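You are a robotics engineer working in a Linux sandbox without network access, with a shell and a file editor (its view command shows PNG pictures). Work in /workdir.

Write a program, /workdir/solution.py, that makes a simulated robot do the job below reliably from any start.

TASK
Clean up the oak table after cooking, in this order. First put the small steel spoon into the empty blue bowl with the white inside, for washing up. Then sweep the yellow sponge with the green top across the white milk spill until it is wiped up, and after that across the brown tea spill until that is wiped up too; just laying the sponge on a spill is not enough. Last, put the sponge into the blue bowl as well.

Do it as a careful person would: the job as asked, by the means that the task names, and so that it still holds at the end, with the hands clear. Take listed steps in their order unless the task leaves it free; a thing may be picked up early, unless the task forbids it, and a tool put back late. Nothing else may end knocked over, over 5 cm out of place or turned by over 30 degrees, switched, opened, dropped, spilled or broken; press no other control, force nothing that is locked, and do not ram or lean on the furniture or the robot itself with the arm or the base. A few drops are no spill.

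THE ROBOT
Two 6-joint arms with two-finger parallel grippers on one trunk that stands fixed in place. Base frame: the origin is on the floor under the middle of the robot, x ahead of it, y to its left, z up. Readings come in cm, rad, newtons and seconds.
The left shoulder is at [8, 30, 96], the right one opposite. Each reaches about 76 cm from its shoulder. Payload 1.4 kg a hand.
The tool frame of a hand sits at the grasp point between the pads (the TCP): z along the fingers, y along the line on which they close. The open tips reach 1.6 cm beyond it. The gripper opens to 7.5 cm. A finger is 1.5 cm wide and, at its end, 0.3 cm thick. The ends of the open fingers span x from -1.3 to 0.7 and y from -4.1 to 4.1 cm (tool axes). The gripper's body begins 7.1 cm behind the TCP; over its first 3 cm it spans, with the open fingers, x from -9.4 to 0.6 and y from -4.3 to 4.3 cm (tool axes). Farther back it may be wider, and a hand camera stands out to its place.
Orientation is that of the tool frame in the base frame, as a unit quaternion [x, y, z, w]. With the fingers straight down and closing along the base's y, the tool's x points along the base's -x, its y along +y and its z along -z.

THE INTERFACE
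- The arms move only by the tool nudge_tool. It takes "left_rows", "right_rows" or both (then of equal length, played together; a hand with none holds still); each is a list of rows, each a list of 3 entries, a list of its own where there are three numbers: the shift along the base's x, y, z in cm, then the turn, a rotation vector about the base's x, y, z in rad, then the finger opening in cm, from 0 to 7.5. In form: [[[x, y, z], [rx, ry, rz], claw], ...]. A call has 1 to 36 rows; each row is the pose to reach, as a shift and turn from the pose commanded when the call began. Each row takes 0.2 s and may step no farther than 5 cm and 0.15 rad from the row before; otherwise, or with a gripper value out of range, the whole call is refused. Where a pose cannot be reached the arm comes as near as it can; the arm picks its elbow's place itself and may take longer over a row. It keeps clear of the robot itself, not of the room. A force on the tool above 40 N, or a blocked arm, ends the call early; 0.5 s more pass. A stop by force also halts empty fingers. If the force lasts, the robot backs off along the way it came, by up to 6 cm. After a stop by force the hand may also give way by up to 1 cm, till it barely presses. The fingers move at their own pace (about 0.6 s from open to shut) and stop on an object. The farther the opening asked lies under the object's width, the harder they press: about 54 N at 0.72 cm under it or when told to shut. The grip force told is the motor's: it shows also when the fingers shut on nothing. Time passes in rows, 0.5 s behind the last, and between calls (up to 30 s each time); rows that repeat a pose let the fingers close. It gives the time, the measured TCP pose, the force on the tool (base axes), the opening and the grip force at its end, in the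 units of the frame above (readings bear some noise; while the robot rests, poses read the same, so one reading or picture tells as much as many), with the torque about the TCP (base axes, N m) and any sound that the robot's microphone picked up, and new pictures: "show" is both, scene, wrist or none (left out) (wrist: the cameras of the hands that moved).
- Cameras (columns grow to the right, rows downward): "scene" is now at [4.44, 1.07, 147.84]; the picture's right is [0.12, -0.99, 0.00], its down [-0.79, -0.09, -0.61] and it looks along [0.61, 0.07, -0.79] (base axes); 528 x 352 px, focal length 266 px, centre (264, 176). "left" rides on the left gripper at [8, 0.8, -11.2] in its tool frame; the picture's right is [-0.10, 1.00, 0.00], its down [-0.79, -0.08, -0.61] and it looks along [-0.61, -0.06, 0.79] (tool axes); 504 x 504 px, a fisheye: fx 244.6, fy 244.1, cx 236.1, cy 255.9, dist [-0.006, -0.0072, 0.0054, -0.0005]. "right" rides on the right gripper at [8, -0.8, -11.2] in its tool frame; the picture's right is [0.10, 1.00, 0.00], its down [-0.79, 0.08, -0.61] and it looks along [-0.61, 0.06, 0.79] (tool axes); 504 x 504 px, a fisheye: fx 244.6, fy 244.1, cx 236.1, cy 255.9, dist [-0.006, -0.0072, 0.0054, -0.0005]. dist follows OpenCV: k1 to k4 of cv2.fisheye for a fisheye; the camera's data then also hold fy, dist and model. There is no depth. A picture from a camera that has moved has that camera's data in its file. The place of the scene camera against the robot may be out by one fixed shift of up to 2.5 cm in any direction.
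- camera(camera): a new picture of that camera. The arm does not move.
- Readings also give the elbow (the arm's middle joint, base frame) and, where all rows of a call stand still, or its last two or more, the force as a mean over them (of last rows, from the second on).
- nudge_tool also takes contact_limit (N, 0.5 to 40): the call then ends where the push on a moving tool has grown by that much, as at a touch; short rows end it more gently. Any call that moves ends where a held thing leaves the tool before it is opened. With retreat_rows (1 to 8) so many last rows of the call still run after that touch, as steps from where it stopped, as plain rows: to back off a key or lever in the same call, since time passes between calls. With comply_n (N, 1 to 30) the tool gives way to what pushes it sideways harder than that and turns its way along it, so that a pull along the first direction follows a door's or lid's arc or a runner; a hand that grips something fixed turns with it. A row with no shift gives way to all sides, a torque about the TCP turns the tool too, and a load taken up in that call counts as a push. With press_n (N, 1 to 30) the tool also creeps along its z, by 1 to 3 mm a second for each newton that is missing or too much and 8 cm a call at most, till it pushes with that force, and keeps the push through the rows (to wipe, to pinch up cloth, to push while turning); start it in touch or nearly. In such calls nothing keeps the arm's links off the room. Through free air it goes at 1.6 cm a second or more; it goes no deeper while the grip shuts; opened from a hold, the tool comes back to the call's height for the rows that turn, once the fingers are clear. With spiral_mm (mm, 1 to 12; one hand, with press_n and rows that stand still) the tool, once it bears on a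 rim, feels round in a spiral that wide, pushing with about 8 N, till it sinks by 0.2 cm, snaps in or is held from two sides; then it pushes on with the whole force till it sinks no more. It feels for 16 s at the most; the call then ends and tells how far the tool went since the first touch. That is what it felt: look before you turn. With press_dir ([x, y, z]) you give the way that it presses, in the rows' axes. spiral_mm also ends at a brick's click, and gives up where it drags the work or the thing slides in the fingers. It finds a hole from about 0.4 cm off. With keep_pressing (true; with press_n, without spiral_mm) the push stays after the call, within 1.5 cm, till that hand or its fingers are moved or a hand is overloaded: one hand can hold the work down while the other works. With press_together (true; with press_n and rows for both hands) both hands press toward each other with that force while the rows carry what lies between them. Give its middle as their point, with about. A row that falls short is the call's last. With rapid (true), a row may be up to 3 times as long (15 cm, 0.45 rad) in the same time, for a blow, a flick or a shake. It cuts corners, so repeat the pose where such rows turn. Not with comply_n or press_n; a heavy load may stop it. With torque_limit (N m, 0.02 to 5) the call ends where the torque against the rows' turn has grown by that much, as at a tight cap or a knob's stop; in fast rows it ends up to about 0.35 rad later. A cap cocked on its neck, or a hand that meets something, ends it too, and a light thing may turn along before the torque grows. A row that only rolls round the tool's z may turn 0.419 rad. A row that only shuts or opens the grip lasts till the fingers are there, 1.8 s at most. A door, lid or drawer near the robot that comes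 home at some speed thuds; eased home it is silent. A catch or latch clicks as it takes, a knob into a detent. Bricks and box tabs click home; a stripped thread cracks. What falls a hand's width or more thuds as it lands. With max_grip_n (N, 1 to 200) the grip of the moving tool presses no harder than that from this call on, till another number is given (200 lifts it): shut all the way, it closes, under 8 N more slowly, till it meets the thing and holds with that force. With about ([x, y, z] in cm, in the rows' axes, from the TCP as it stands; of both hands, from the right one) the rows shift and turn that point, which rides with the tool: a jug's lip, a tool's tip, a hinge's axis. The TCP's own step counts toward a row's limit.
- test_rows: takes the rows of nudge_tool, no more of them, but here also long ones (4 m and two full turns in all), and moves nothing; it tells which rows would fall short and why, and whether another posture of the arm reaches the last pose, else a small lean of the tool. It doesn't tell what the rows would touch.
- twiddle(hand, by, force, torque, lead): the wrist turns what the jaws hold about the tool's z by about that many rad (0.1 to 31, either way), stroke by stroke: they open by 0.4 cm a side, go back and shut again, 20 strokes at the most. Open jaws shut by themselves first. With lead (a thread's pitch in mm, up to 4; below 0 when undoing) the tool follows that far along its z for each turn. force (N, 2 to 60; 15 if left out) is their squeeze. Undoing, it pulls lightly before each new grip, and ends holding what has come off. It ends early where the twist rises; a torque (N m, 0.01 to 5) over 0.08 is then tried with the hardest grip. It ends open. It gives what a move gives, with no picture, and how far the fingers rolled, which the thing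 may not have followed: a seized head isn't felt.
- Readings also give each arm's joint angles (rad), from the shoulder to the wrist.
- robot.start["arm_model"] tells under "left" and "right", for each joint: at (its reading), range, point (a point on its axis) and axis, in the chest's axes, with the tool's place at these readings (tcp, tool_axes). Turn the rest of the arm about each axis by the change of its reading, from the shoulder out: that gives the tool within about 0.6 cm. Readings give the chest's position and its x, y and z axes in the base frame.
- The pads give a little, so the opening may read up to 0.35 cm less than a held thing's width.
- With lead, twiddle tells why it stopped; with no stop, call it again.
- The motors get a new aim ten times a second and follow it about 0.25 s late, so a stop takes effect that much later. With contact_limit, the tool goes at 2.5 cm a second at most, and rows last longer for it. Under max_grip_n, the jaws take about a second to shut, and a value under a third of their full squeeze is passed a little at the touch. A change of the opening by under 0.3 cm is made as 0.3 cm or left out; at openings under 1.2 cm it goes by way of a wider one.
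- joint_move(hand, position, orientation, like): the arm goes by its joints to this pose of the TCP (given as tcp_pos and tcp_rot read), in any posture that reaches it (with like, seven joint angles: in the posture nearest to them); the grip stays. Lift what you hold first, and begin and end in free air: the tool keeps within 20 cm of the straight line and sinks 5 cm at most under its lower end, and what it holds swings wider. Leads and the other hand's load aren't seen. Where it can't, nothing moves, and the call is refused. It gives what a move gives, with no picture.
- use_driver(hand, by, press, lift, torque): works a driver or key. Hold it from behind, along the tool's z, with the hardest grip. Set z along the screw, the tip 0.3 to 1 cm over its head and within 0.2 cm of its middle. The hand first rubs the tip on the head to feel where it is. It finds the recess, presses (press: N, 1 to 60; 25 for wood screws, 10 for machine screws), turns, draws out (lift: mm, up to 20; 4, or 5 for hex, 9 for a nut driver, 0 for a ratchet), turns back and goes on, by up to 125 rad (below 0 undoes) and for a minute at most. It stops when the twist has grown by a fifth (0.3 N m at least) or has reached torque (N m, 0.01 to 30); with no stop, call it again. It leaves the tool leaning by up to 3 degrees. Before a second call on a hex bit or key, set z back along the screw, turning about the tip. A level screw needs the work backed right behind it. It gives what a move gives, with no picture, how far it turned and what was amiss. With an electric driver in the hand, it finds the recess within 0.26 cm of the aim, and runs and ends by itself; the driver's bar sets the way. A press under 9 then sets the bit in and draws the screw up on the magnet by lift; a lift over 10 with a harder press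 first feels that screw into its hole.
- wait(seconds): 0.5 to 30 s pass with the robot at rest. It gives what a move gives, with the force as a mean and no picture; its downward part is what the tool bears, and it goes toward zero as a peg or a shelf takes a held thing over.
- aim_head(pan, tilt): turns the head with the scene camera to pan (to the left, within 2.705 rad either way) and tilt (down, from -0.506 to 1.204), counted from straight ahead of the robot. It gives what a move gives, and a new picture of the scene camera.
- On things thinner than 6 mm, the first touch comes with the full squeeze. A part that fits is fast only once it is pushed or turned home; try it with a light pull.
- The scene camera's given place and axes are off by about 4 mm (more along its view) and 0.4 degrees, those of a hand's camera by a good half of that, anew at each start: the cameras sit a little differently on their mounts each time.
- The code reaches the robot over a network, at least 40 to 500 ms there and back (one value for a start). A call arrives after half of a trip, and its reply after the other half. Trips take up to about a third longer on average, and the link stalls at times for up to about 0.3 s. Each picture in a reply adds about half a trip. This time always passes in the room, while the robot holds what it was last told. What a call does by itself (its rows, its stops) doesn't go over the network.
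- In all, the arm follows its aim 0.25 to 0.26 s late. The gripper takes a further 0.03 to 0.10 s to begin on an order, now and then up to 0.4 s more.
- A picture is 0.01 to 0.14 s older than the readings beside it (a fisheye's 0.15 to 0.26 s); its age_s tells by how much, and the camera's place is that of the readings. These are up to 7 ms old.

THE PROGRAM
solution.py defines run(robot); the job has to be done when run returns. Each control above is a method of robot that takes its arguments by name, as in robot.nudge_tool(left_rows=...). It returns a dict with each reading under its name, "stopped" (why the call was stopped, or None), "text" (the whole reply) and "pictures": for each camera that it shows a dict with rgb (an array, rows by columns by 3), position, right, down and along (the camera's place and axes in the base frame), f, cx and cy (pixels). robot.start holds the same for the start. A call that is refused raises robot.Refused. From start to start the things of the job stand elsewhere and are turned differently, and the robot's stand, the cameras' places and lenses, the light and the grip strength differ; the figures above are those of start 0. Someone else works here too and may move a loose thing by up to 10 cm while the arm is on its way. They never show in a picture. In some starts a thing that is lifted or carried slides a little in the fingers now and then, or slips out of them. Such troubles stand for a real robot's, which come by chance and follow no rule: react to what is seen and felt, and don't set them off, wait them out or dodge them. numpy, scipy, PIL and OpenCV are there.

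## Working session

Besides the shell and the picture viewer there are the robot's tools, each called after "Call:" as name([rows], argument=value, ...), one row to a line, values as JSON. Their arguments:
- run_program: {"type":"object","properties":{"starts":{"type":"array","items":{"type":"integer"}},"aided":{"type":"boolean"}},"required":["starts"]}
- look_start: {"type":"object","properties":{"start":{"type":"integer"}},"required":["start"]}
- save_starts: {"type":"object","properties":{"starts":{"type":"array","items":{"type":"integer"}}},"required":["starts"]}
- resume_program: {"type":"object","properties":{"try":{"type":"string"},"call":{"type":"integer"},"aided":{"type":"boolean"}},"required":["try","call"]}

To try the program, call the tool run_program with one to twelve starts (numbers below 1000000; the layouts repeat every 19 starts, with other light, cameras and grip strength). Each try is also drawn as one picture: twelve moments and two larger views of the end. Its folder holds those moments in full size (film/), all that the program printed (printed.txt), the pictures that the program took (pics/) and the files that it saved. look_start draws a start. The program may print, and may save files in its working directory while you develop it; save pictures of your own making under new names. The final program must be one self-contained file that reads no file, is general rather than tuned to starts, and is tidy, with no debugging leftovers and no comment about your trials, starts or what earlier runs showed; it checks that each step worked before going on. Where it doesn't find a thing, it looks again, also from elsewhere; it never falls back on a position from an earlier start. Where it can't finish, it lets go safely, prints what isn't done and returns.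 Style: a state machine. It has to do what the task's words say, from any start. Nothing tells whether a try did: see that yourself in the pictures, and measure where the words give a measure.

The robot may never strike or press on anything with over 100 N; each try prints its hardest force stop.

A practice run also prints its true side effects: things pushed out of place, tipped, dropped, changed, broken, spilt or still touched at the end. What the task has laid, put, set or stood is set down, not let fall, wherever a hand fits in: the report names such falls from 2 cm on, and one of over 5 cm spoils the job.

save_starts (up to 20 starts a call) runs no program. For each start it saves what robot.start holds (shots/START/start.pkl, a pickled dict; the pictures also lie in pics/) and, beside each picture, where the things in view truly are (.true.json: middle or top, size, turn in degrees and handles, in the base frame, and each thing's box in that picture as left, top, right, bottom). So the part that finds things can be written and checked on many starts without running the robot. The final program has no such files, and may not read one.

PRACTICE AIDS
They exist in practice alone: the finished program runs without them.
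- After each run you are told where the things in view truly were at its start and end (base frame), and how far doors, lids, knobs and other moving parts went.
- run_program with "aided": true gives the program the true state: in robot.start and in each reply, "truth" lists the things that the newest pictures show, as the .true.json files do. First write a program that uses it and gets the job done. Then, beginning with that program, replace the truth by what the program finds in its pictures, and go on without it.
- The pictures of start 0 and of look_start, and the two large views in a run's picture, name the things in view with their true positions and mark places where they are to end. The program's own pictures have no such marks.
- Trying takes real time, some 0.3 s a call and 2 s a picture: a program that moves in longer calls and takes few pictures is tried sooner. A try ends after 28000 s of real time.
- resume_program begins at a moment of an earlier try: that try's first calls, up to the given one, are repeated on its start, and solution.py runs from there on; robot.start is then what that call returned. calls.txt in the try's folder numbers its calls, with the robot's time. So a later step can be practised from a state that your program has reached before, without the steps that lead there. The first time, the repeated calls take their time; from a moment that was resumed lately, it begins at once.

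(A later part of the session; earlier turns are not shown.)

View /tmp/m0.png

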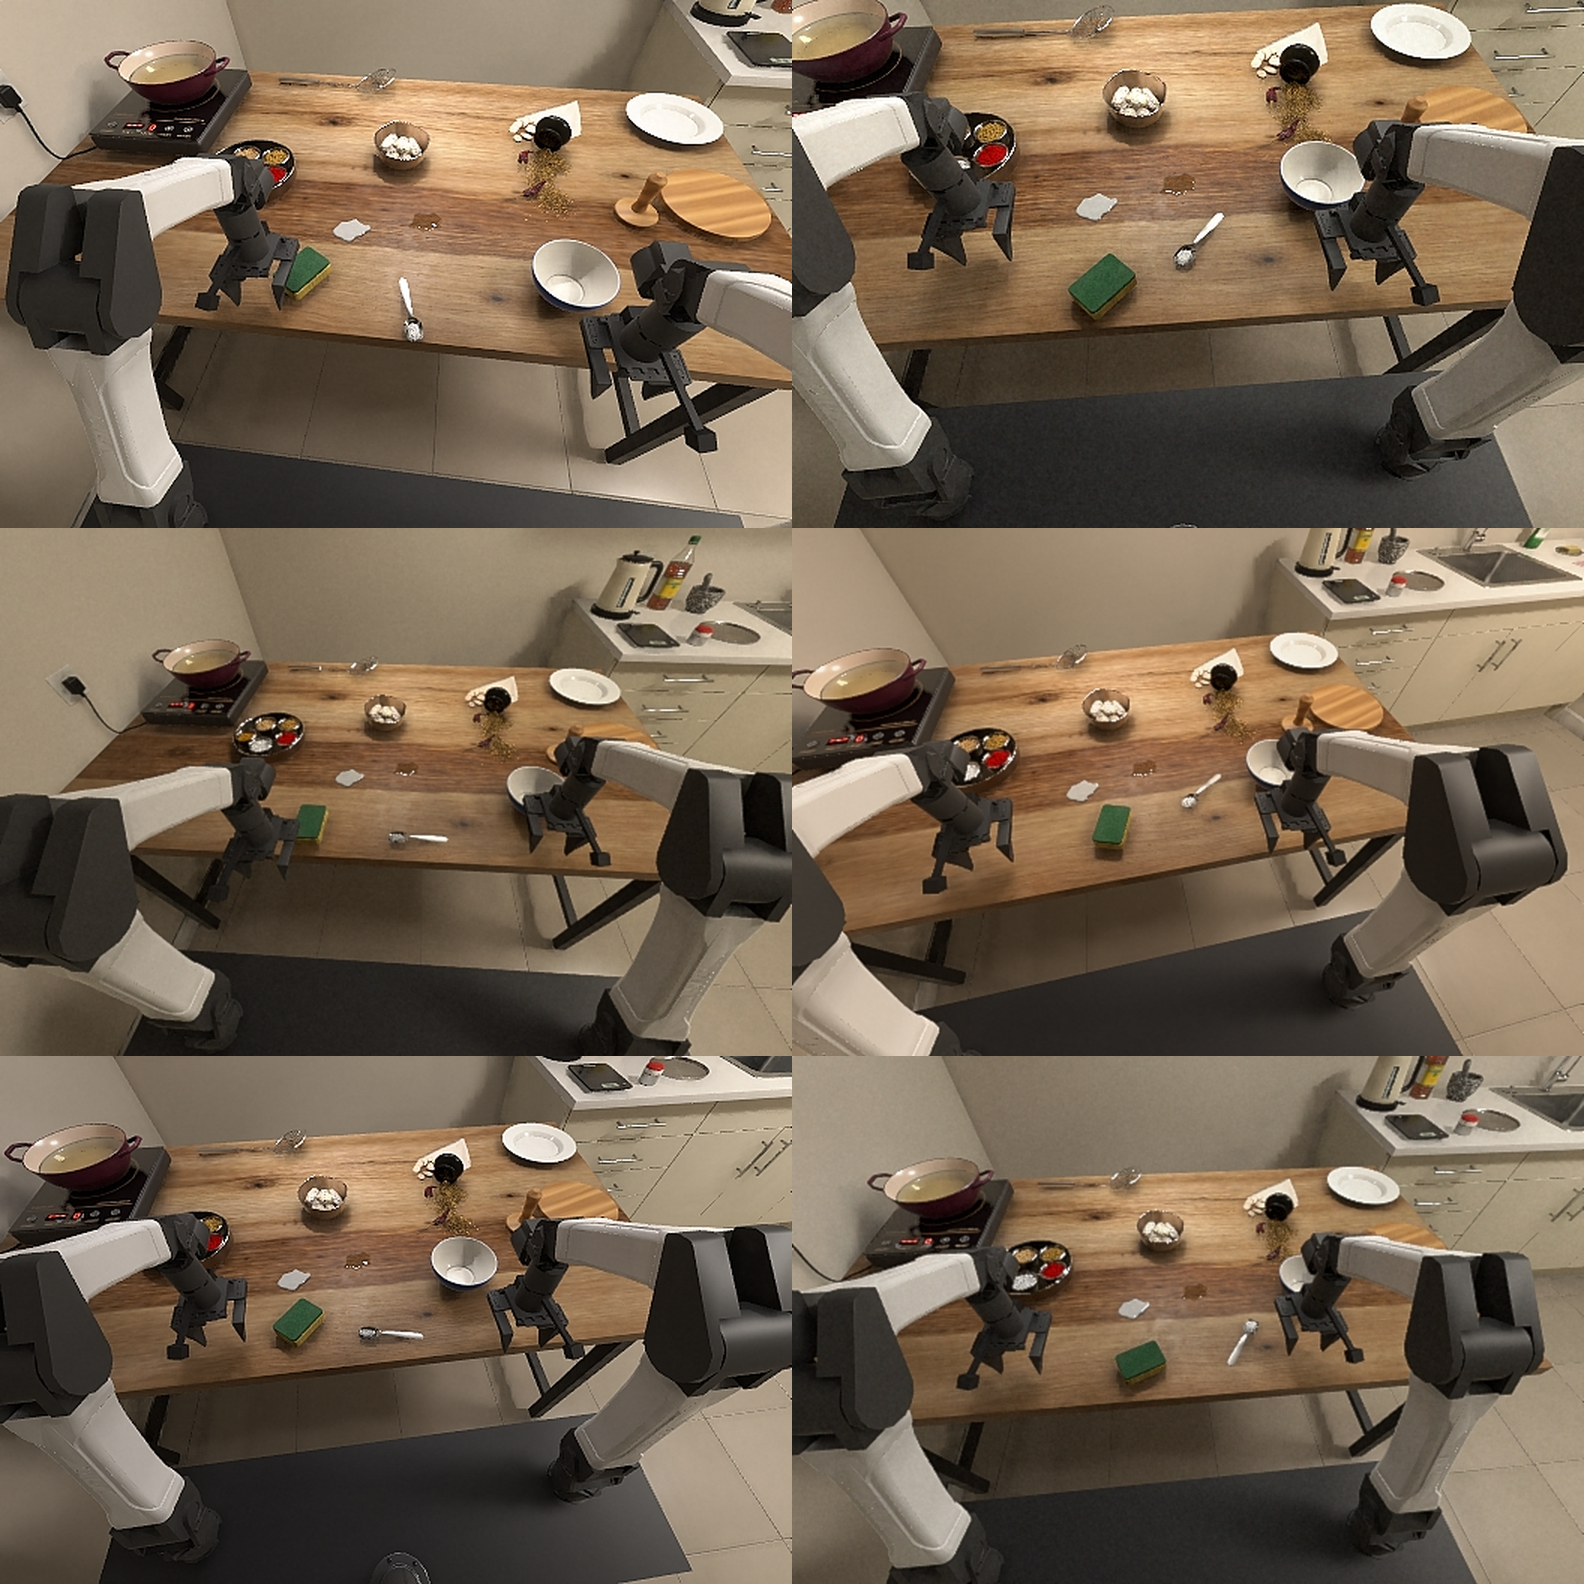

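View /tmp/m1.png

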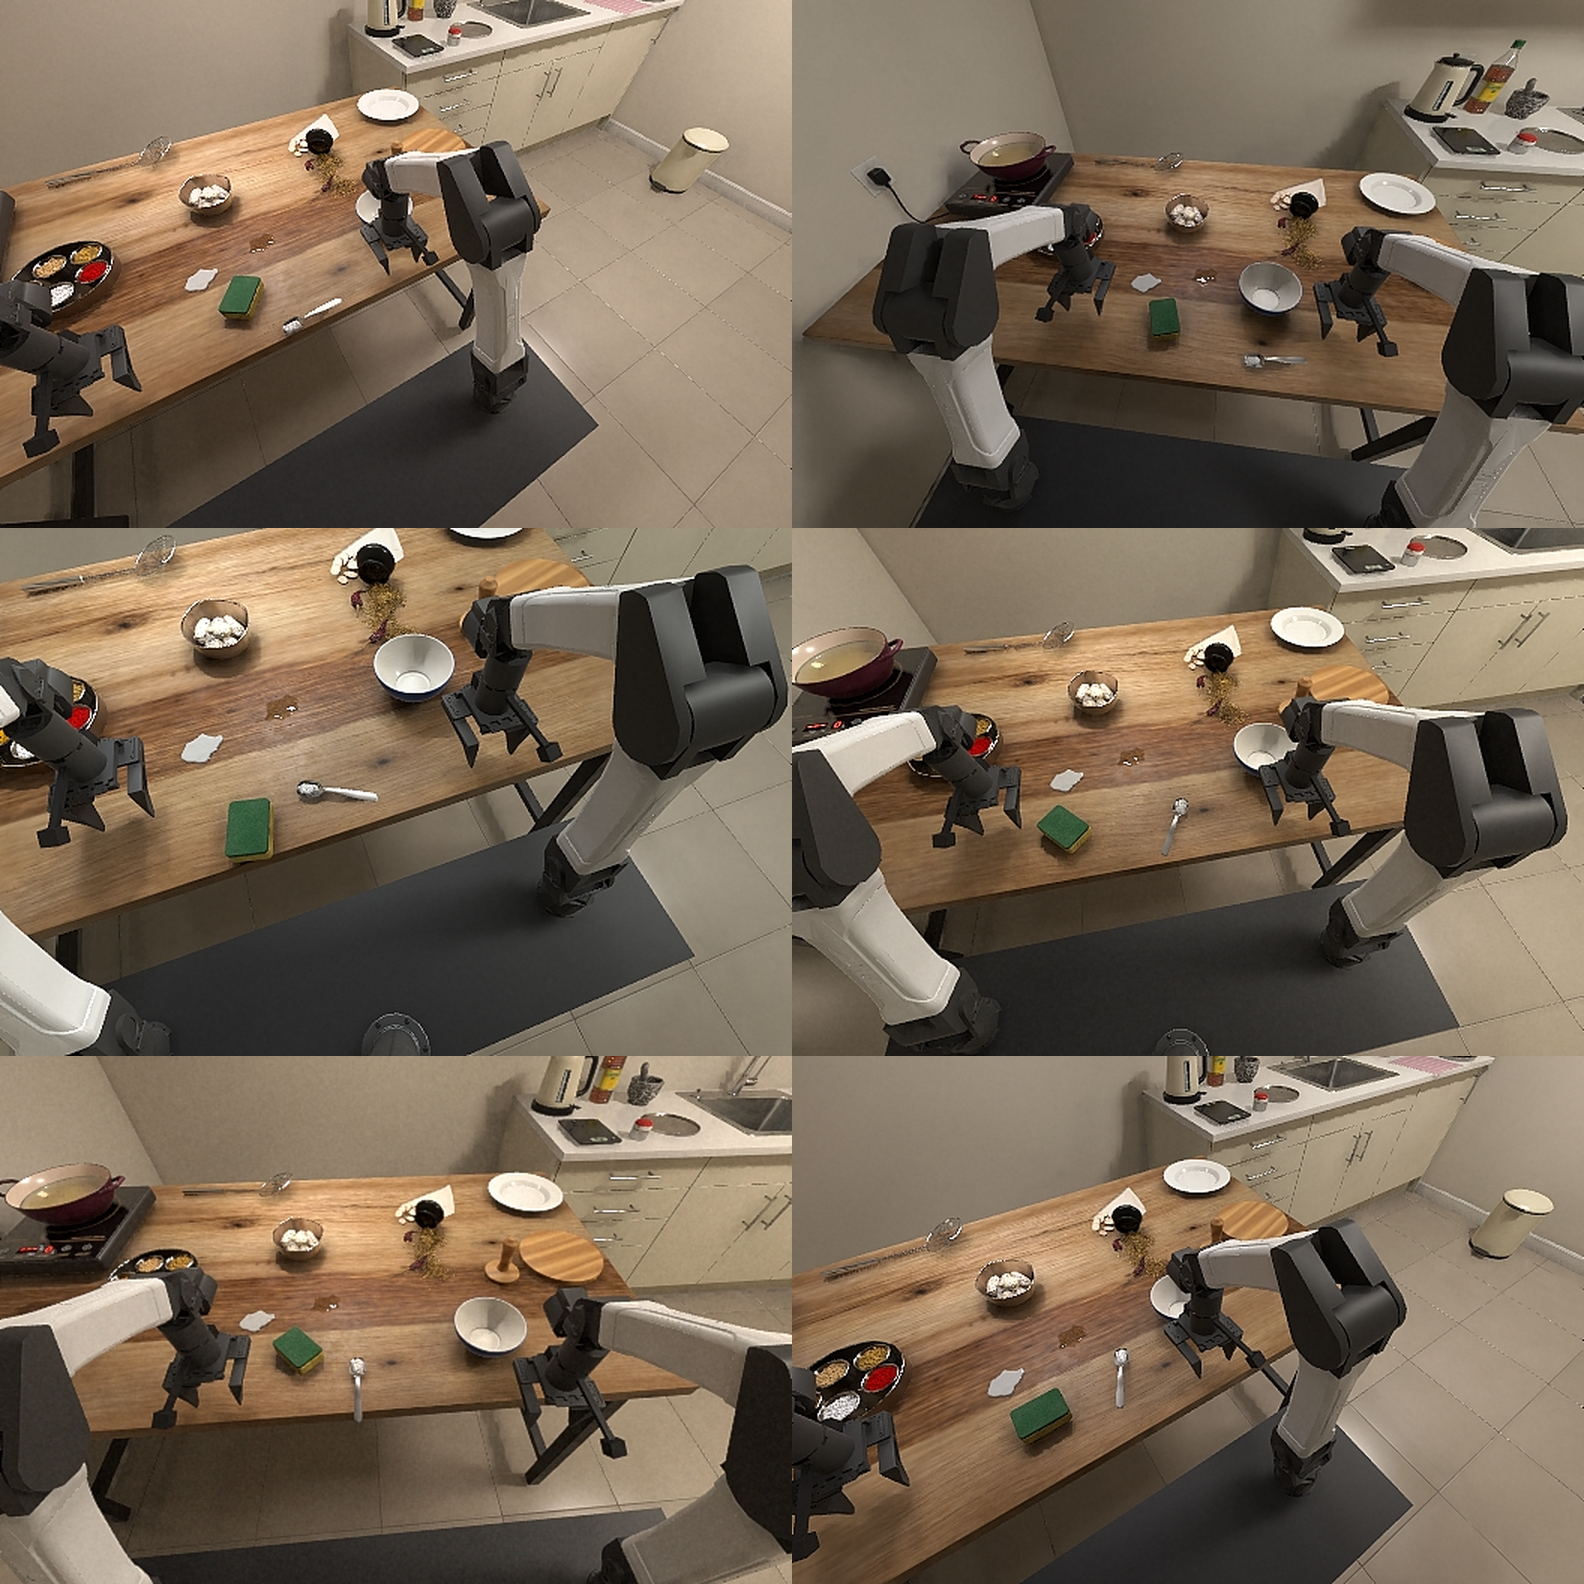

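View /tmp/m2.png

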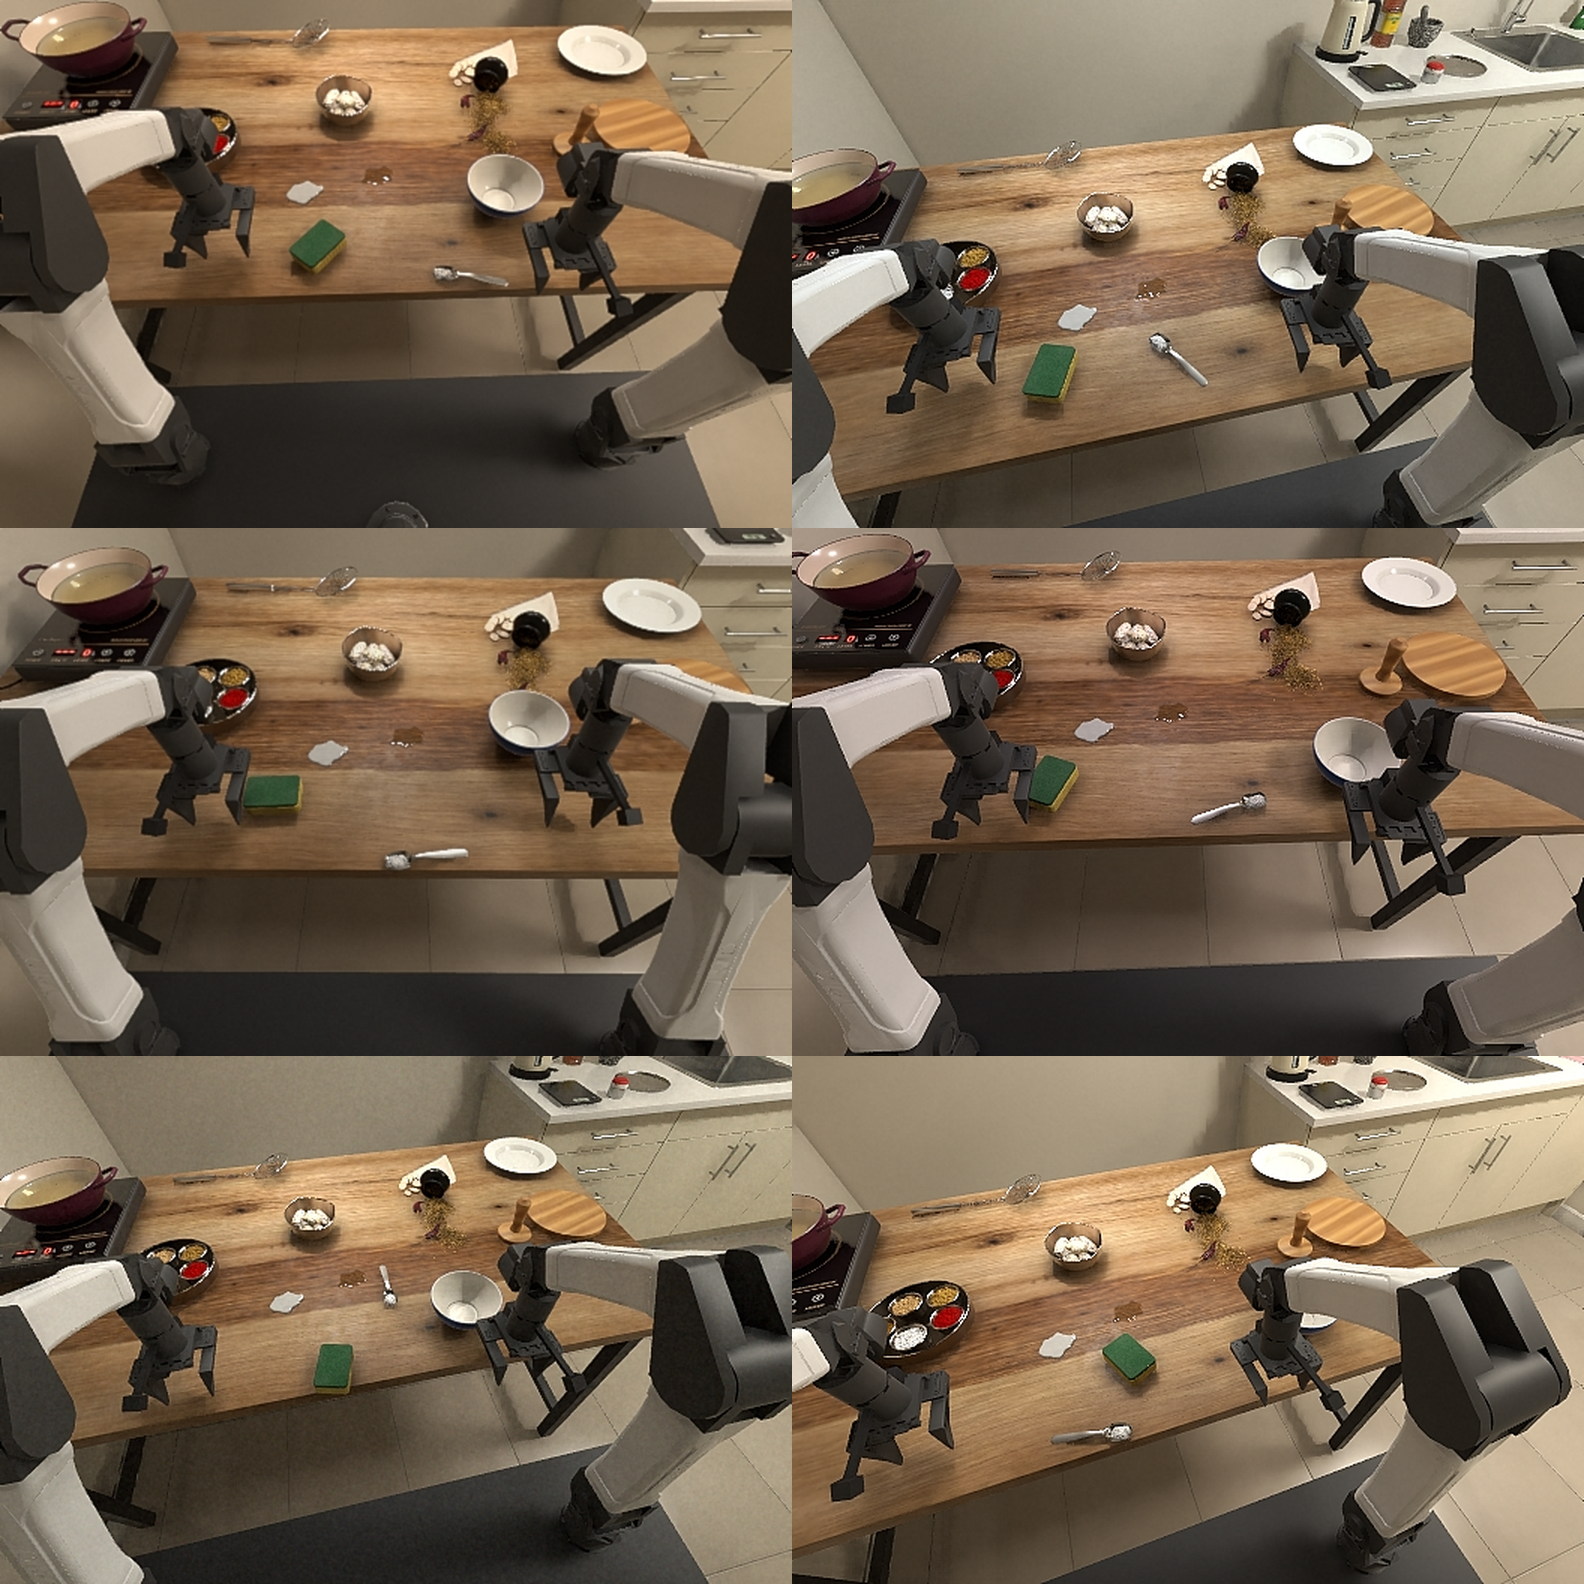

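```bash
cd /workdir; python3 -c "
import pickle,json
for i in range(19):
    if i==8: continue
    s=pickle.load(open(f'shots/{i}/start.pkl','rb'))
    T={}
    for c in ['scene','left','right']:
        for t in json.load(open(f'shots/{i}/pics/000_{c}.true.json'))['things']: T[t['name']]=t
    p=s['pictures']['scene']
    print(i,'L',s['left_tcp_pos'],'R',s['right_tcp_pos'],'cam',p['position'],p['f'],p['rgb'].shape,s['head pan, tilt'],s['chest position'], s['pictures']['left']['rgb'].shape, s['pictures']['left']['f'], s['pictures']['left'].get('model'))
    for n in ['steel spice spoon','cereal bowl','sponge','round steel masala box']:
        t=T.get(n)
        if t: print('    ',n,{k:v for k,v in t.items() if k not in('name','box')})
    print('    ',[n for n in T if 'cup' not in n])
"
python3 -c "
from PIL import Image
im=Image.open('shots/9/pics/000_scene.png').crop((100,50,330,240)).resize((230*6,190*6),Image.BICUBIC); im.save('/tmp/a.png')"
```

```text
0 L [39.9, 30.18, 88.61] R [30.3, -30.05, 88.44] cam [  4.44   1.07 147.84] 265.5 (352, 528, 3) [0.119, 0.911] [0.01, 0.0, 96.0] (504, 504, 3) 244.6 fisheye
     steel spice spoon {'centre': [43.5, 3.7, 85.6], 'size': [14.0, 3.3, 1.3], 'yaw': 16.0, 'tilt': 0, 'foot_top_z': [85.0, 86.3], 'handles': [[45.9, 4.4, 85.7]]}
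     cereal bowl {'centre': [50.5, -25.2, 88.4], 'size': [15.0, 14.8, 6.8], 'yaw': -78.0, 'tilt': 0, 'foot_top_z': [85.0, 91.8]}
     sponge {'centre': [48.3, 24.6, 86.6], 'corners': [[53.7, 24.7, 85.3], [46.1, 29.5, 86.7], [42.9, 24.5, 85.3], [50.5, 19.7, 85.3]], 'top_z': 88.2}
     round steel masala box {'centre': [76.1, 44.3, 86.7], 'size': [20.6, 20.6, 3.4], 'yaw': -90.0, 'tilt': 0, 'foot_top_z': [85.0, 88.4]}
     ['steel spice spoon', 'cereal bowl', 'sponge', 'round steel masala box', 'wooden tikki presser']
1 L [39.81, 30.11, 88.57] R [30.63, -30.25, 88.47] cam [  3.39  -0.6  146.72] 273.2 (352, 528, 3) [-0.075, 1.042] [0.01, -0.02, 96.01] (504, 504, 3) 244.6 fisheye
     steel spice spoon {'centre': [42.8, -6.2, 85.6], 'size': [14.0, 3.3, 1.3], 'yaw': -39.0, 'tilt': 0, 'foot_top_z': [85.0, 86.3], 'handles': [[44.7, -7.8, 85.7]]}
     cereal bowl {'centre': [51.2, -28.6, 88.4], 'size': [15.0, 14.8, 6.8], 'yaw': -109.0, 'tilt': 0, 'foot_top_z': [85.0, 91.8]}
     sponge {'centre': [33.8, 10.6, 86.6], 'corners': [[39.1, 9.4, 86.7], [32.9, 15.9, 87.9], [28.5, 11.8, 86.7], [34.7, 5.3, 85.3]], 'top_z': 88.2}
     round steel masala box {'centre': [66.1, 39.3, 86.7], 'size': [20.6, 20.6, 3.4], 'yaw': -90.0, 'tilt': 0, 'foot_top_z': [85.0, 88.4]}
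     ['steel spice spoon', 'cereal bowl', 'sponge', 'round steel masala box', 'wooden tikki presser', 'long dried red chilli', 'boiled plump grey arbi', "hob's higher key"]
2 L [30.53, 29.91, 88.48] R [39.72, -30.21, 88.44] cam [  4.88   0.58 148.36] 203.9 (352, 528, 3) [0.061, 0.857] [0.01, 0.01, 96.0] (504, 504, 3) 244.6 fisheye
     steel spice spoon {'centre': [42.7, -1.5, 85.6], 'size': [14.0, 3.3, 1.3], 'yaw': -88.0, 'tilt': 0, 'foot_top_z': [85.0, 86.3], 'handles': [[42.8, -4.0, 85.7]]}
     cereal bowl {'centre': [54.5, -30.2, 88.4], 'size': [15.0, 14.8, 6.8], 'yaw': 159.0, 'tilt': 0, 'foot_top_z': [85.0, 91.8]}
     sponge {'centre': [44.7, 24.4, 86.6], 'corners': [[49.1, 21.3, 87.9], [49.2, 27.3, 85.3], [40.3, 27.5, 85.3], [40.2, 21.5, 86.7]], 'top_z': 88.2}
     ['steel spice spoon', 'cereal bowl', 'sponge', 'wooden tikki presser', 'long dried red chilli']
3 L [39.23, 29.93, 89.04] R [30.72, -30.14, 88.46] cam [  4.2   -1.82 147.71] 209.9 (352, 528, 3) [-0.204, 0.925] [0.0, -0.0, 96.0] (504, 504, 3) 244.6 fisheye
     steel spice spoon {'centre': [50.9, -16.4, 85.6], 'size': [14.0, 3.3, 1.3], 'yaw': -53.0, 'tilt': 0, 'foot_top_z': [85.0, 86.3], 'handles': [[52.4, -18.4, 85.7]]}
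     cereal bowl {'centre': [51.2, -34.6, 88.4], 'size': [15.0, 14.8, 6.8], 'yaw': -33.0, 'tilt': 0, 'foot_top_z': [85.0, 91.8]}
     sponge {'centre': [44.0, 5.8, 86.6], 'corners': [[49.2, 7.3, 85.3], [40.7, 10.0, 86.7], [38.8, 4.3, 85.3], [47.4, 1.6, 85.3]], 'top_z': 88.2}
     round steel masala box {'centre': [71.1, 39.3, 86.7], 'size': [20.6, 20.6, 3.4], 'yaw': -90.0, 'tilt': 0, 'foot_top_z': [85.0, 88.4]}
     ['steel spice spoon', 'cereal bowl', 'sponge', 'round steel masala box', 'wooden tikki presser', 'long dried red chilli']
4 L [39.6, 30.32, 88.82] R [30.78, -30.05, 88.47] cam [  3.7   -1.04 147.06] 218.4 (352, 528, 3) [-0.124, 1.002] [-0.0, 0.0, 95.97] (504, 504, 3) 244.6 fisheye
     steel spice spoon {'centre': [38.1, -3.8, 85.6], 'size': [14.0, 3.3, 1.3], 'yaw': -100.0, 'tilt': 0, 'foot_top_z': [85.0, 86.3], 'handles': [[37.7, -6.3, 85.7]]}
     cereal bowl {'centre': [51.9, -22.2, 88.4], 'size': [15.0, 14.8, 6.8], 'yaw': -80.0, 'tilt': 0, 'foot_top_z': [85.0, 91.8]}
     sponge {'centre': [43.1, 15.6, 86.6], 'corners': [[48.4, 14.9, 85.3], [41.7, 20.8, 86.7], [37.8, 16.3, 85.3], [44.5, 10.4, 85.3]], 'top_z': 88.2}
     round steel masala box {'centre': [71.1, 44.3, 86.7], 'size': [20.6, 20.6, 3.4], 'yaw': -90.0, 'tilt': 0, 'foot_top_z': [85.0, 88.4]}
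     ['steel spice spoon', 'cereal bowl', 'sponge', 'round steel masala box', 'wooden tikki presser', 'long dried red chilli']
5 L [39.33, 30.1, 89.03] R [39.42, -30.03, 88.45] cam [  4.51  -0.85 147.9 ] 220.0 (352, 528, 3) [-0.093, 0.904] [0.01, 0.02, 96.01] (504, 504, 3) 244.6 fisheye
     steel spice spoon {'centre': [44.3, -17.2, 85.6], 'size': [14.0, 3.3, 1.3], 'yaw': 145.0, 'tilt': 0, 'foot_top_z': [85.0, 86.3], 'handles': [[42.2, -15.7, 85.7]]}
     cereal bowl {'centre': [58.0, -35.8, 88.4], 'size': [15.0, 14.8, 6.8], 'yaw': -55.0, 'tilt': 0, 'foot_top_z': [85.0, 91.8]}
     sponge {'centre': [40.1, 5.9, 86.6], 'corners': [[44.6, 2.9, 85.3], [41.2, 11.2, 85.3], [35.6, 8.9, 85.3], [39.0, 0.6, 86.7]], 'top_z': 88.2}
     round steel masala box {'centre': [71.1, 34.3, 86.7], 'size': [20.6, 20.6, 3.4], 'yaw': -90.0, 'tilt': 0, 'foot_top_z': [85.0, 88.4]}
     ['steel spice spoon', 'cereal bowl', 'sponge', 'round steel masala box', 'long dried red chilli', 'wooden tikki presser']
6 L [39.43, 30.14, 88.88] R [39.39, -30.18, 88.44] cam [  3.08  -4.48 147.61] 206.9 (352, 528, 3) [-0.527, 0.937] [0.01, 0.01, 96.0] (504, 504, 3) 244.6 fisheye
     steel spice spoon {'centre': [39.1, -7.1, 85.6], 'size': [14.0, 3.3, 1.3], 'yaw': -85.0, 'tilt': 0, 'foot_top_z': [85.0, 86.3], 'handles': [[39.3, -9.6, 85.7]]}
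     cereal bowl {'centre': [55.9, -34.7, 88.4], 'size': [15.0, 14.8, 6.8], 'yaw': -158.0, 'tilt': 0, 'foot_top_z': [85.0, 91.8]}
     sponge {'centre': [50.7, 5.2, 86.6], 'corners': [[56.1, 5.1, 86.7], [48.7, 10.2, 87.9], [45.3, 5.3, 86.7], [52.7, 0.2, 85.3]], 'top_z': 88.2}
     round steel masala box {'centre': [76.1, 39.3, 86.7], 'size': [20.6, 20.6, 3.4], 'yaw': -90.0, 'tilt': 0, 'foot_top_z': [85.0, 88.4]}
     ['steel spice spoon', 'cereal bowl', 'sponge', 'round steel masala box', 'wooden tikki presser', 'long dried red chilli']
7 L [39.42, 29.77, 89.13] R [39.74, -29.76, 88.43] cam [  4.92   1.12 148.47] 197.6 (352, 528, 3) [0.117, 0.845] [0.01, 0.01, 96.01] (504, 504, 3) 244.6 fisheye
     steel spice spoon {'centre': [33.6, -15.2, 85.6], 'size': [14.0, 3.3, 1.3], 'yaw': -82.0, 'tilt': 0, 'foot_top_z': [85.0, 86.3], 'handles': [[33.9, -17.7, 85.7]]}
     cereal bowl {'centre': [49.5, -13.8, 88.4], 'size': [15.0, 14.8, 6.8], 'yaw': 71.0, 'tilt': 0, 'foot_top_z': [85.0, 91.8]}
     sponge {'centre': [40.4, 10.6, 86.6], 'corners': [[45.5, 9.0, 85.3], [43.9, 14.7, 85.3], [35.3, 12.2, 86.7], [36.9, 6.5, 85.3]], 'top_z': 88.2}
     round steel masala box {'centre': [66.1, 44.3, 86.7], 'size': [20.6, 20.6, 3.4], 'yaw': -90.0, 'tilt': 0, 'foot_top_z': [85.0, 88.4]}
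     ['steel spice spoon', 'cereal bowl', 'sponge', 'wooden tikki presser', 'long dried red chilli', 'round steel masala box', 'curled dried red chilli', 'round wooden board', 'boiled round knobbed arbi', 'leaf-shaped steel bowl', 'boiled oval cream arbi']
9 L [39.77, 30.02, 88.51] R [30.65, -30.3, 88.45] cam [  2.56  -2.54 146.37] 266.5 (352, 528, 3) [-0.342, 1.089] [-0.01, -0.02, 95.99] (504, 504, 3) 244.6 fisheye
     steel spice spoon {'centre': [34.1, -3.1, 85.6], 'size': [14.0, 3.3, 1.3], 'yaw': -117.0, 'tilt': 0, 'foot_top_z': [85.0, 86.3], 'handles': [[33.0, -5.4, 85.7]]}
     cereal bowl {'centre': [52.0, -23.8, 88.4], 'size': [15.0, 14.8, 6.8], 'yaw': 175.0, 'tilt': 0, 'foot_top_z': [85.0, 91.8]}
     sponge {'centre': [31.8, 11.8, 86.6], 'corners': [[36.8, 13.7, 86.7], [28.1, 15.7, 87.9], [26.8, 9.9, 85.3], [35.5, 7.9, 85.3]], 'top_z': 88.2}
     round steel masala box {'centre': [66.1, 44.3, 86.7], 'size': [20.6, 20.6, 3.4], 'yaw': -90.0, 'tilt': 0, 'foot_top_z': [85.0, 88.4]}
     ['steel spice spoon', 'cereal bowl', 'sponge', 'round steel masala box', 'wooden tikki presser', 'long dried red chilli', 'boiled stubby yellow arbi', 'boiled plump grey arbi', 'boiled round knobbed arbi', 'leaf-shaped steel bowl', 'boiled oval cream arbi']
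10 L [39.76, 30.23, 88.51] R [30.54, -30.22, 88.45] cam [  3.75  -1.6  147.19] 214.0 (352, 528, 3) [-0.19, 0.986] [0.01, 0.01, 95.99] (504, 504, 3) 244.6 fisheye
     steel spice spoon {'centre': [34.8, -5.5, 85.6], 'size': [14.0, 3.3, 1.3], 'yaw': 153.0, 'tilt': 0, 'foot_top_z': [85.0, 86.3], 'handles': [[32.6, -4.3, 85.7]]}
     cereal bowl {'centre': [47.7, -29.1, 88.4], 'size': [15.0, 14.8, 6.8], 'yaw': -7.0, 'tilt': 0, 'foot_top_z': [85.0, 91.8]}
     sponge {'centre': [37.8, 17.4, 86.6], 'corners': [[43.1, 18.4, 87.9], [38.9, 22.7, 85.3], [32.5, 16.4, 85.3], [36.7, 12.1, 86.7]], 'top_z': 88.2}
     round steel masala box {'centre': [66.1, 44.3, 86.7], 'size': [20.6, 20.6, 3.4], 'yaw': -90.0, 'tilt': 0, 'foot_top_z': [85.0, 88.4]}
     ['steel spice spoon', 'cereal bowl', 'sponge', 'round steel masala box', 'wooden tikki presser', 'long dried red chilli', 'boiled round knobbed arbi', 'leaf-shaped steel bowl', 'boiled oval cream arbi', 'boiled long tapered arbi']
11 L [39.51, 30.08, 88.88] R [30.61, -30.05, 88.46] cam [  4.86  -0.77 148.35] 234.3 (352, 528, 3) [-0.08, 0.857] [-0.0, 0.0, 95.99] (504, 504, 3) 244.6 fisheye
     steel spice spoon {'centre': [42.1, 4.5, 85.5], 'size': [14.0, 3.3, 1.3], 'yaw': 180.0, 'tilt': 1, 'foot_top_z': [84.7, 86.3], 'handles': [[39.6, 4.6, 85.5]]}
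     cereal bowl {'centre': [51.4, -23.5, 88.4], 'size': [15.0, 14.8, 6.8], 'yaw': -18.0, 'tilt': 0, 'foot_top_z': [85.0, 91.8]}
     sponge {'centre': [51.4, 16.9, 86.6], 'corners': [[56.7, 17.7, 85.3], [52.7, 22.1, 85.3], [46.1, 16.1, 86.7], [50.1, 11.7, 85.3]], 'top_z': 88.2}
     round steel masala box {'centre': [76.1, 54.3, 86.7], 'size': [20.6, 20.6, 3.4], 'yaw': -90.0, 'tilt': 0, 'foot_top_z': [85.0, 88.4]}
     ['steel spice spoon', 'cereal bowl', 'sponge', 'wooden tikki presser', 'round steel masala box']
12 L [39.33, 29.77, 88.65] R [30.61, -30.27, 88.42] cam [  3.34  -4.97 148.18] 226.8 (352, 528, 3) [-0.559, 0.874] [0.01, 0.0, 96.01] (504, 504, 3) 244.6 fisheye
     steel spice spoon {'centre': [40.0, -13.1, 85.6], 'size': [14.0, 3.3, 1.3], 'yaw': 153.0, 'tilt': 0, 'foot_top_z': [85.0, 86.3], 'handles': [[37.8, -12.0, 85.7]]}
     cereal bowl {'centre': [48.2, -33.6, 88.4], 'size': [15.0, 14.8, 6.8], 'yaw': -63.0, 'tilt': 0, 'foot_top_z': [85.0, 91.8]}
     sponge {'centre': [39.6, 3.4, 86.6], 'corners': [[42.8, -0.9, 85.3], [42.4, 8.0, 87.9], [36.4, 7.7, 85.3], [36.8, -1.2, 85.3]], 'top_z': 88.2}
     round steel masala box {'centre': [66.1, 34.3, 86.7], 'size': [20.6, 20.6, 3.4], 'yaw': -90.0, 'tilt': 0, 'foot_top_z': [85.0, 88.4]}
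     ['steel spice spoon', 'cereal bowl', 'sponge', 'round steel masala box', 'long dried red chilli', 'wooden tikki presser', "hob's higher key"]
13 L [39.65, 30.16, 88.51] R [30.52, -30.0, 88.37] cam [  3.43  -0.27 146.73] 245.2 (352, 528, 3) [-0.033, 1.042] [0.02, -0.0, 96.01] (504, 504, 3) 244.6 fisheye
     steel spice spoon {'centre': [34.5, -15.1, 85.6], 'size': [14.0, 3.3, 1.3], 'yaw': -100.0, 'tilt': 0, 'foot_top_z': [85.0, 86.3], 'handles': [[34.1, -17.5, 85.7]]}
     cereal bowl {'centre': [52.2, -23.3, 88.4], 'size': [15.0, 14.8, 6.8], 'yaw': 54.0, 'tilt': 0, 'foot_top_z': [85.0, 91.8]}
     sponge {'centre': [41.6, 13.4, 86.6], 'corners': [[47.0, 12.8, 85.3], [40.1, 18.6, 85.3], [36.2, 14.0, 86.7], [43.1, 8.2, 87.9]], 'top_z': 88.2}
     round steel masala box {'centre': [71.1, 44.3, 86.7], 'size': [20.6, 20.6, 3.4], 'yaw': -90.0, 'tilt': 0, 'foot_top_z': [85.0, 88.4]}
     ['steel spice spoon', 'cereal bowl', 'sponge', 'round steel masala box', 'wooden tikki presser', 'long dried red chilli']
14 L [39.82, 30.33, 88.51] R [30.66, -30.08, 88.43] cam [  4.83  -2.   148.54] 248.2 (352, 528, 3) [-0.209, 0.838] [0.0, 0.02, 96.0] (504, 504, 3) 244.6 fisheye
     steel spice spoon {'centre': [38.2, -5.5, 85.6], 'size': [14.0, 3.3, 1.3], 'yaw': -146.0, 'tilt': 0, 'foot_top_z': [85.0, 86.3], 'handles': [[36.2, -6.9, 85.7]]}
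     cereal bowl {'centre': [51.7, -32.5, 88.4], 'size': [15.0, 14.8, 6.8], 'yaw': 101.0, 'tilt': 0, 'foot_top_z': [85.0, 91.8]}
     sponge {'centre': [39.6, 17.0, 86.6], 'corners': [[44.8, 18.4, 85.3], [36.3, 21.2, 87.9], [34.4, 15.6, 85.3], [42.9, 12.8, 85.3]], 'top_z': 88.2}
     round steel masala box {'centre': [66.1, 39.3, 86.7], 'size': [20.6, 20.6, 3.4], 'yaw': -90.0, 'tilt': 0, 'foot_top_z': [85.0, 88.4]}
     ['steel spice spoon', 'cereal bowl', 'sponge', 'round steel masala box', 'wooden tikki presser', 'long dried red chilli', 'boiled plump grey arbi', "hob's higher key"]
15 L [39.81, 29.89, 88.39] R [39.76, -30.06, 88.32] cam [4.0200e+00 9.0000e-02 1.4731e+02] 272.9 (352, 528, 3) [0.01, 0.97] [0.01, 0.0, 96.0] (504, 504, 3) 244.6 fisheye
     steel spice spoon {'centre': [34.2, -5.9, 85.6], 'size': [14.0, 3.3, 1.3], 'yaw': -81.0, 'tilt': 0, 'foot_top_z': [85.0, 86.3], 'handles': [[34.5, -8.4, 85.7]]}
     cereal bowl {'centre': [59.9, -25.7, 88.4], 'size': [15.0, 14.8, 6.8], 'yaw': 93.0, 'tilt': 0, 'foot_top_z': [85.0, 91.8]}
     sponge {'centre': [45.7, 21.2, 86.6], 'corners': [[48.9, 16.9, 85.3], [48.5, 25.8, 87.9], [42.5, 25.5, 85.3], [42.9, 16.6, 85.3]], 'top_z': 88.2}
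     round steel masala box {'centre': [71.1, 39.3, 86.7], 'size': [20.6, 20.6, 3.4], 'yaw': -90.0, 'tilt': 0, 'foot_top_z': [85.0, 88.4]}
     ['steel spice spoon', 'cereal bowl', 'sponge', 'round steel masala box', 'wooden tikki presser', 'long dried red chilli']
16 L [39.74, 30.28, 88.58] R [30.58, -30.22, 88.46] cam [  3.94  -0.34 147.23] 272.2 (352, 528, 3) [-0.04, 0.981] [0.0, -0.0, 95.99] (504, 504, 3) 244.6 fisheye
     steel spice spoon {'centre': [41.9, -7.7, 85.6], 'size': [14.0, 3.3, 1.3], 'yaw': 108.0, 'tilt': 0, 'foot_top_z': [85.0, 86.3], 'handles': [[41.2, -5.4, 85.7]]}
     cereal bowl {'centre': [49.6, -30.2, 88.4], 'size': [15.0, 14.8, 6.8], 'yaw': 36.0, 'tilt': 0, 'foot_top_z': [85.0, 91.8]}
     sponge {'centre': [47.7, 24.0, 86.6], 'corners': [[53.0, 25.1, 85.3], [44.7, 28.5, 85.3], [42.4, 22.9, 86.7], [50.7, 19.5, 87.9]], 'top_z': 88.2}
     round steel masala box {'centre': [76.1, 44.3, 86.7], 'size': [20.6, 20.6, 3.4], 'yaw': -90.0, 'tilt': 0, 'foot_top_z': [85.0, 88.4]}
     ['steel spice spoon', 'cereal bowl', 'sponge', 'round steel masala box', 'wooden tikki presser']
17 L [39.91, 29.95, 88.54] R [30.7, -30.02, 88.43] cam [  4.31  -1.96 147.88] 235.6 (352, 528, 3) [-0.216, 0.908] [-0.0, 0.01, 96.0] (504, 504, 3) 244.6 fisheye
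     steel spice spoon {'centre': [62.1, -11.0, 85.6], 'size': [14.0, 3.3, 1.3], 'yaw': -2.0, 'tilt': 0, 'foot_top_z': [85.0, 86.3], 'handles': [[64.6, -11.1, 85.7]]}
     cereal bowl {'centre': [49.2, -25.5, 88.4], 'size': [15.0, 14.8, 6.8], 'yaw': -9.0, 'tilt': 0, 'foot_top_z': [85.0, 91.8]}
     sponge {'centre': [40.8, 3.7, 86.6], 'corners': [[45.9, 5.5, 85.3], [37.2, 7.7, 85.3], [35.7, 1.9, 87.9], [44.4, -0.3, 86.7]], 'top_z': 88.2}
     round steel masala box {'centre': [76.1, 39.3, 86.7], 'size': [20.6, 20.6, 3.4], 'yaw': -90.0, 'tilt': 0, 'foot_top_z': [85.0, 88.4]}
     ['steel spice spoon', 'cereal bowl', 'sponge', 'round steel masala box']
18 L [39.73, 29.98, 88.52] R [30.68, -29.73, 88.4] cam [  4.21  -2.99 148.09] 246.7 (352, 528, 3) [-0.326, 0.885] [0.01, -0.01, 95.99] (504, 504, 3) 244.6 fisheye
     steel spice spoon {'centre': [35.1, 4.2, 85.6], 'size': [14.0, 3.3, 1.3], 'yaw': 78.0, 'tilt': 0, 'foot_top_z': [85.0, 86.3], 'handles': [[35.6, 6.7, 85.7]]}
     cereal bowl {'centre': [46.8, -42.5, 88.4], 'size': [15.0, 14.8, 6.8], 'yaw': -61.0, 'tilt': 0, 'foot_top_z': [85.0, 91.8]}
     sponge {'centre': [47.6, -5.5, 86.6], 'corners': [[52.9, -6.2, 85.3], [50.3, -0.8, 86.7], [42.3, -4.8, 87.9], [44.9, -10.2, 85.3]], 'top_z': 88.2}
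     round steel masala box {'centre': [71.1, 34.3, 86.7], 'size': [20.6, 20.6, 3.4], 'yaw': -90.0, 'tilt': 0, 'foot_top_z': [85.0, 88.4]}
     ['steel spice spoon', 'cereal bowl', 'sponge', 'round steel masala box', 'long dried red chilli', 'wooden tikki presser']
```

View /tmp/a.png

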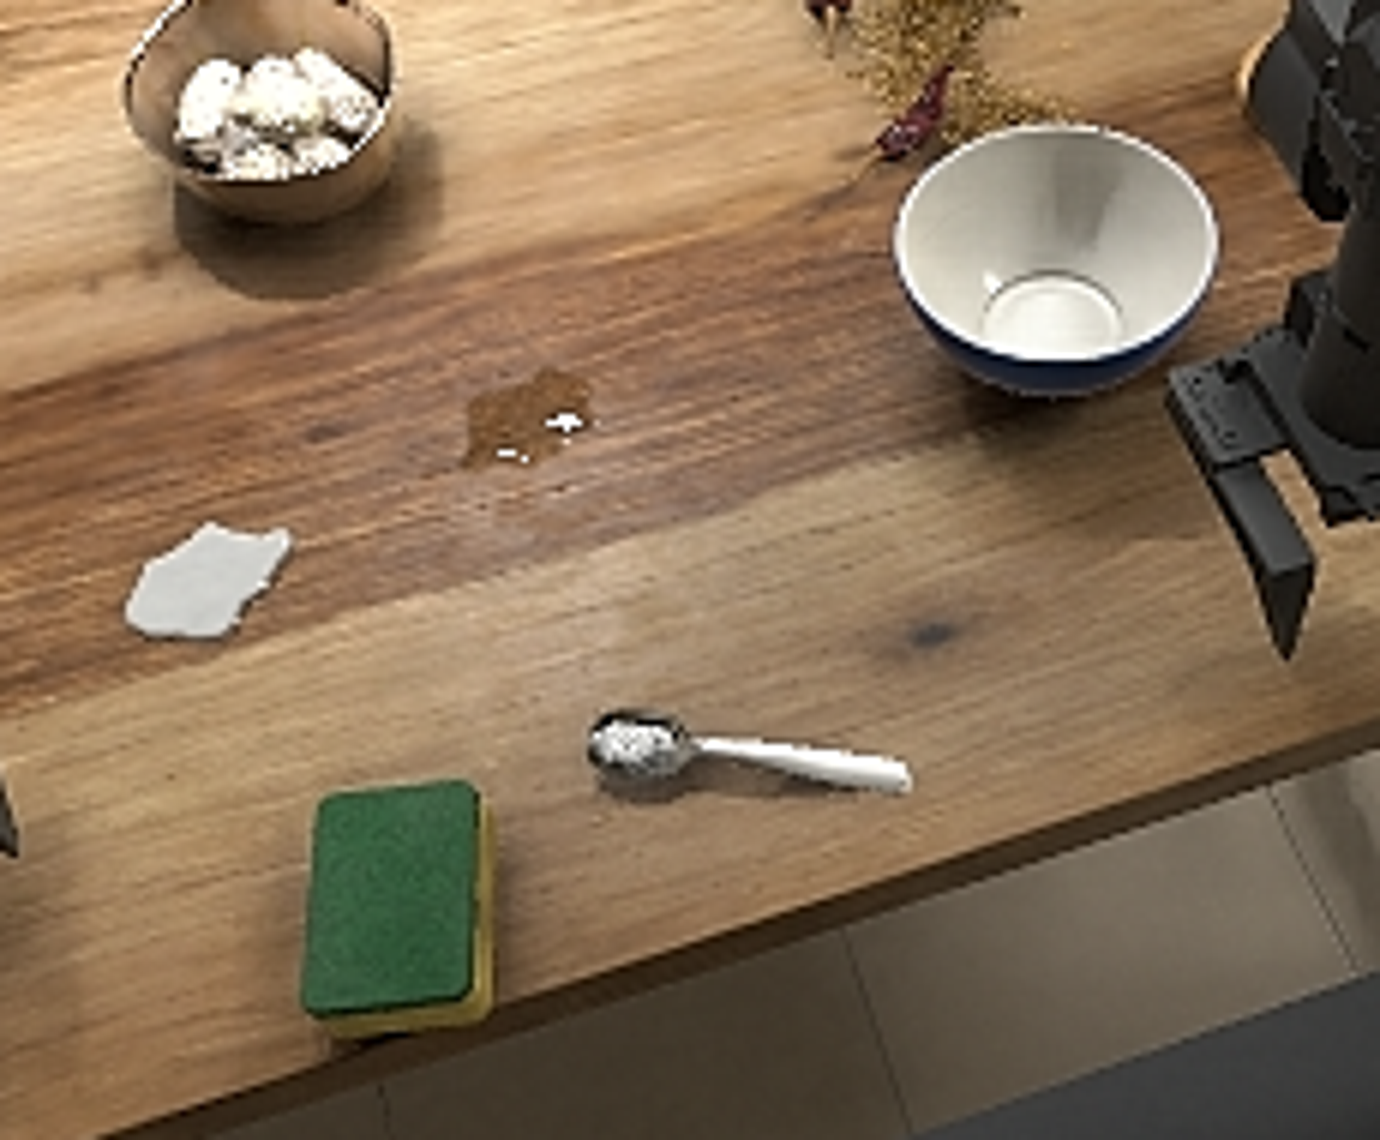

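```bash
mkdir -p /workdir/dev; cd /workdir; cat > dev/common.py <<'E'
import numpy as np, cv2, pickle, json
def project(cam,P):
    d=np.asarray(P,float)-cam['position']
    x,y,z=d@np.array(cam['right']),d@np.array(cam['down']),d@np.array(cam['along'])
    if cam.get('model')=='fisheye':
        r=np.hypot(x,y)+1e-9; th=np.arctan2(r,z); k=cam['dist']; t2=th*th
        td=th*(1+t2*(k[0]+t2*(k[1]+t2*(k[2]+t2*k[3]))))
        return np.stack([cam['cx']+cam['f']*td*x/r,cam['cy']+cam['fy']*td*y/r],-1)
    return np.stack([cam['cx']+cam['f']*x/z,cam['cy']+cam['f']*y/z],-1)
def top(cam,x0,x1,y0,y1,z,res):
    xs=np.arange(x1,x0,-res); ys=np.arange(y1,y0,-res)
    X,Y=np.meshgrid(xs,ys,indexing='ij')
    uv=project(cam,np.stack([X,Y,np.full_like(X,z)],-1)).astype(np.float32)
    return cv2.remap(cam['rgb'],uv[...,0],uv[...,1],cv2.INTER_CUBIC)
def load(i):
    s=pickle.load(open(f'/workdir/shots/{i}/start.pkl','rb')); T={}
    for c in ['scene','left','right']:
        for t in json.load(open(f'/workdir/shots/{i}/pics/000_{c}.true.json'))['things']: T[t['name']]=t
    return s,T
IDS=[i for i in range(19) if i!=8]
E
cat > dev/t1.py <<'E'
from common import *
tiles=[]
for i in IDS[:9]:
    s,T=load(i); cam=s['pictures']['scene']
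    res=0.15
    im=top(cam,22,80,-45,40,85,res).copy()
    def px(P):
        P=np.array(P,float); c=cam['position']; Q=c+(P-c)*(85-c[2])/(P[2]-c[2])
        return (int(round((40-Q[1])/res)),int(round((80-Q[0])/res)))
    for c in T['sponge']['corners']: cv2.circle(im,px([c[0],c[1],88.2]),2,(255,0,255),-1)
    b=T['cereal bowl']['centre']
    for a in np.arange(0,6.28,.3): cv2.circle(im,px([b[0]+7.45*np.cos(a),b[1]+7.45*np.sin(a),91.8]),1,(255,0,0),-1)
    sp=T['steel spice spoon']; a=np.radians(sp['yaw'])
    for k in(-7,7): cv2.circle(im,px(np.array(sp['centre'])+k*np.array([np.cos(a),np.sin(a),0])),2,(0,0,255),-1)
    tiles.append(im)
W=np.vstack([np.hstack(tiles[k*3:k*3+3]) for k in range(3)])
cv2.imwrite('/tmp/a.png',W[...,::-1])
E
cd dev; python3 t1.py
```

```text
(no output)
```

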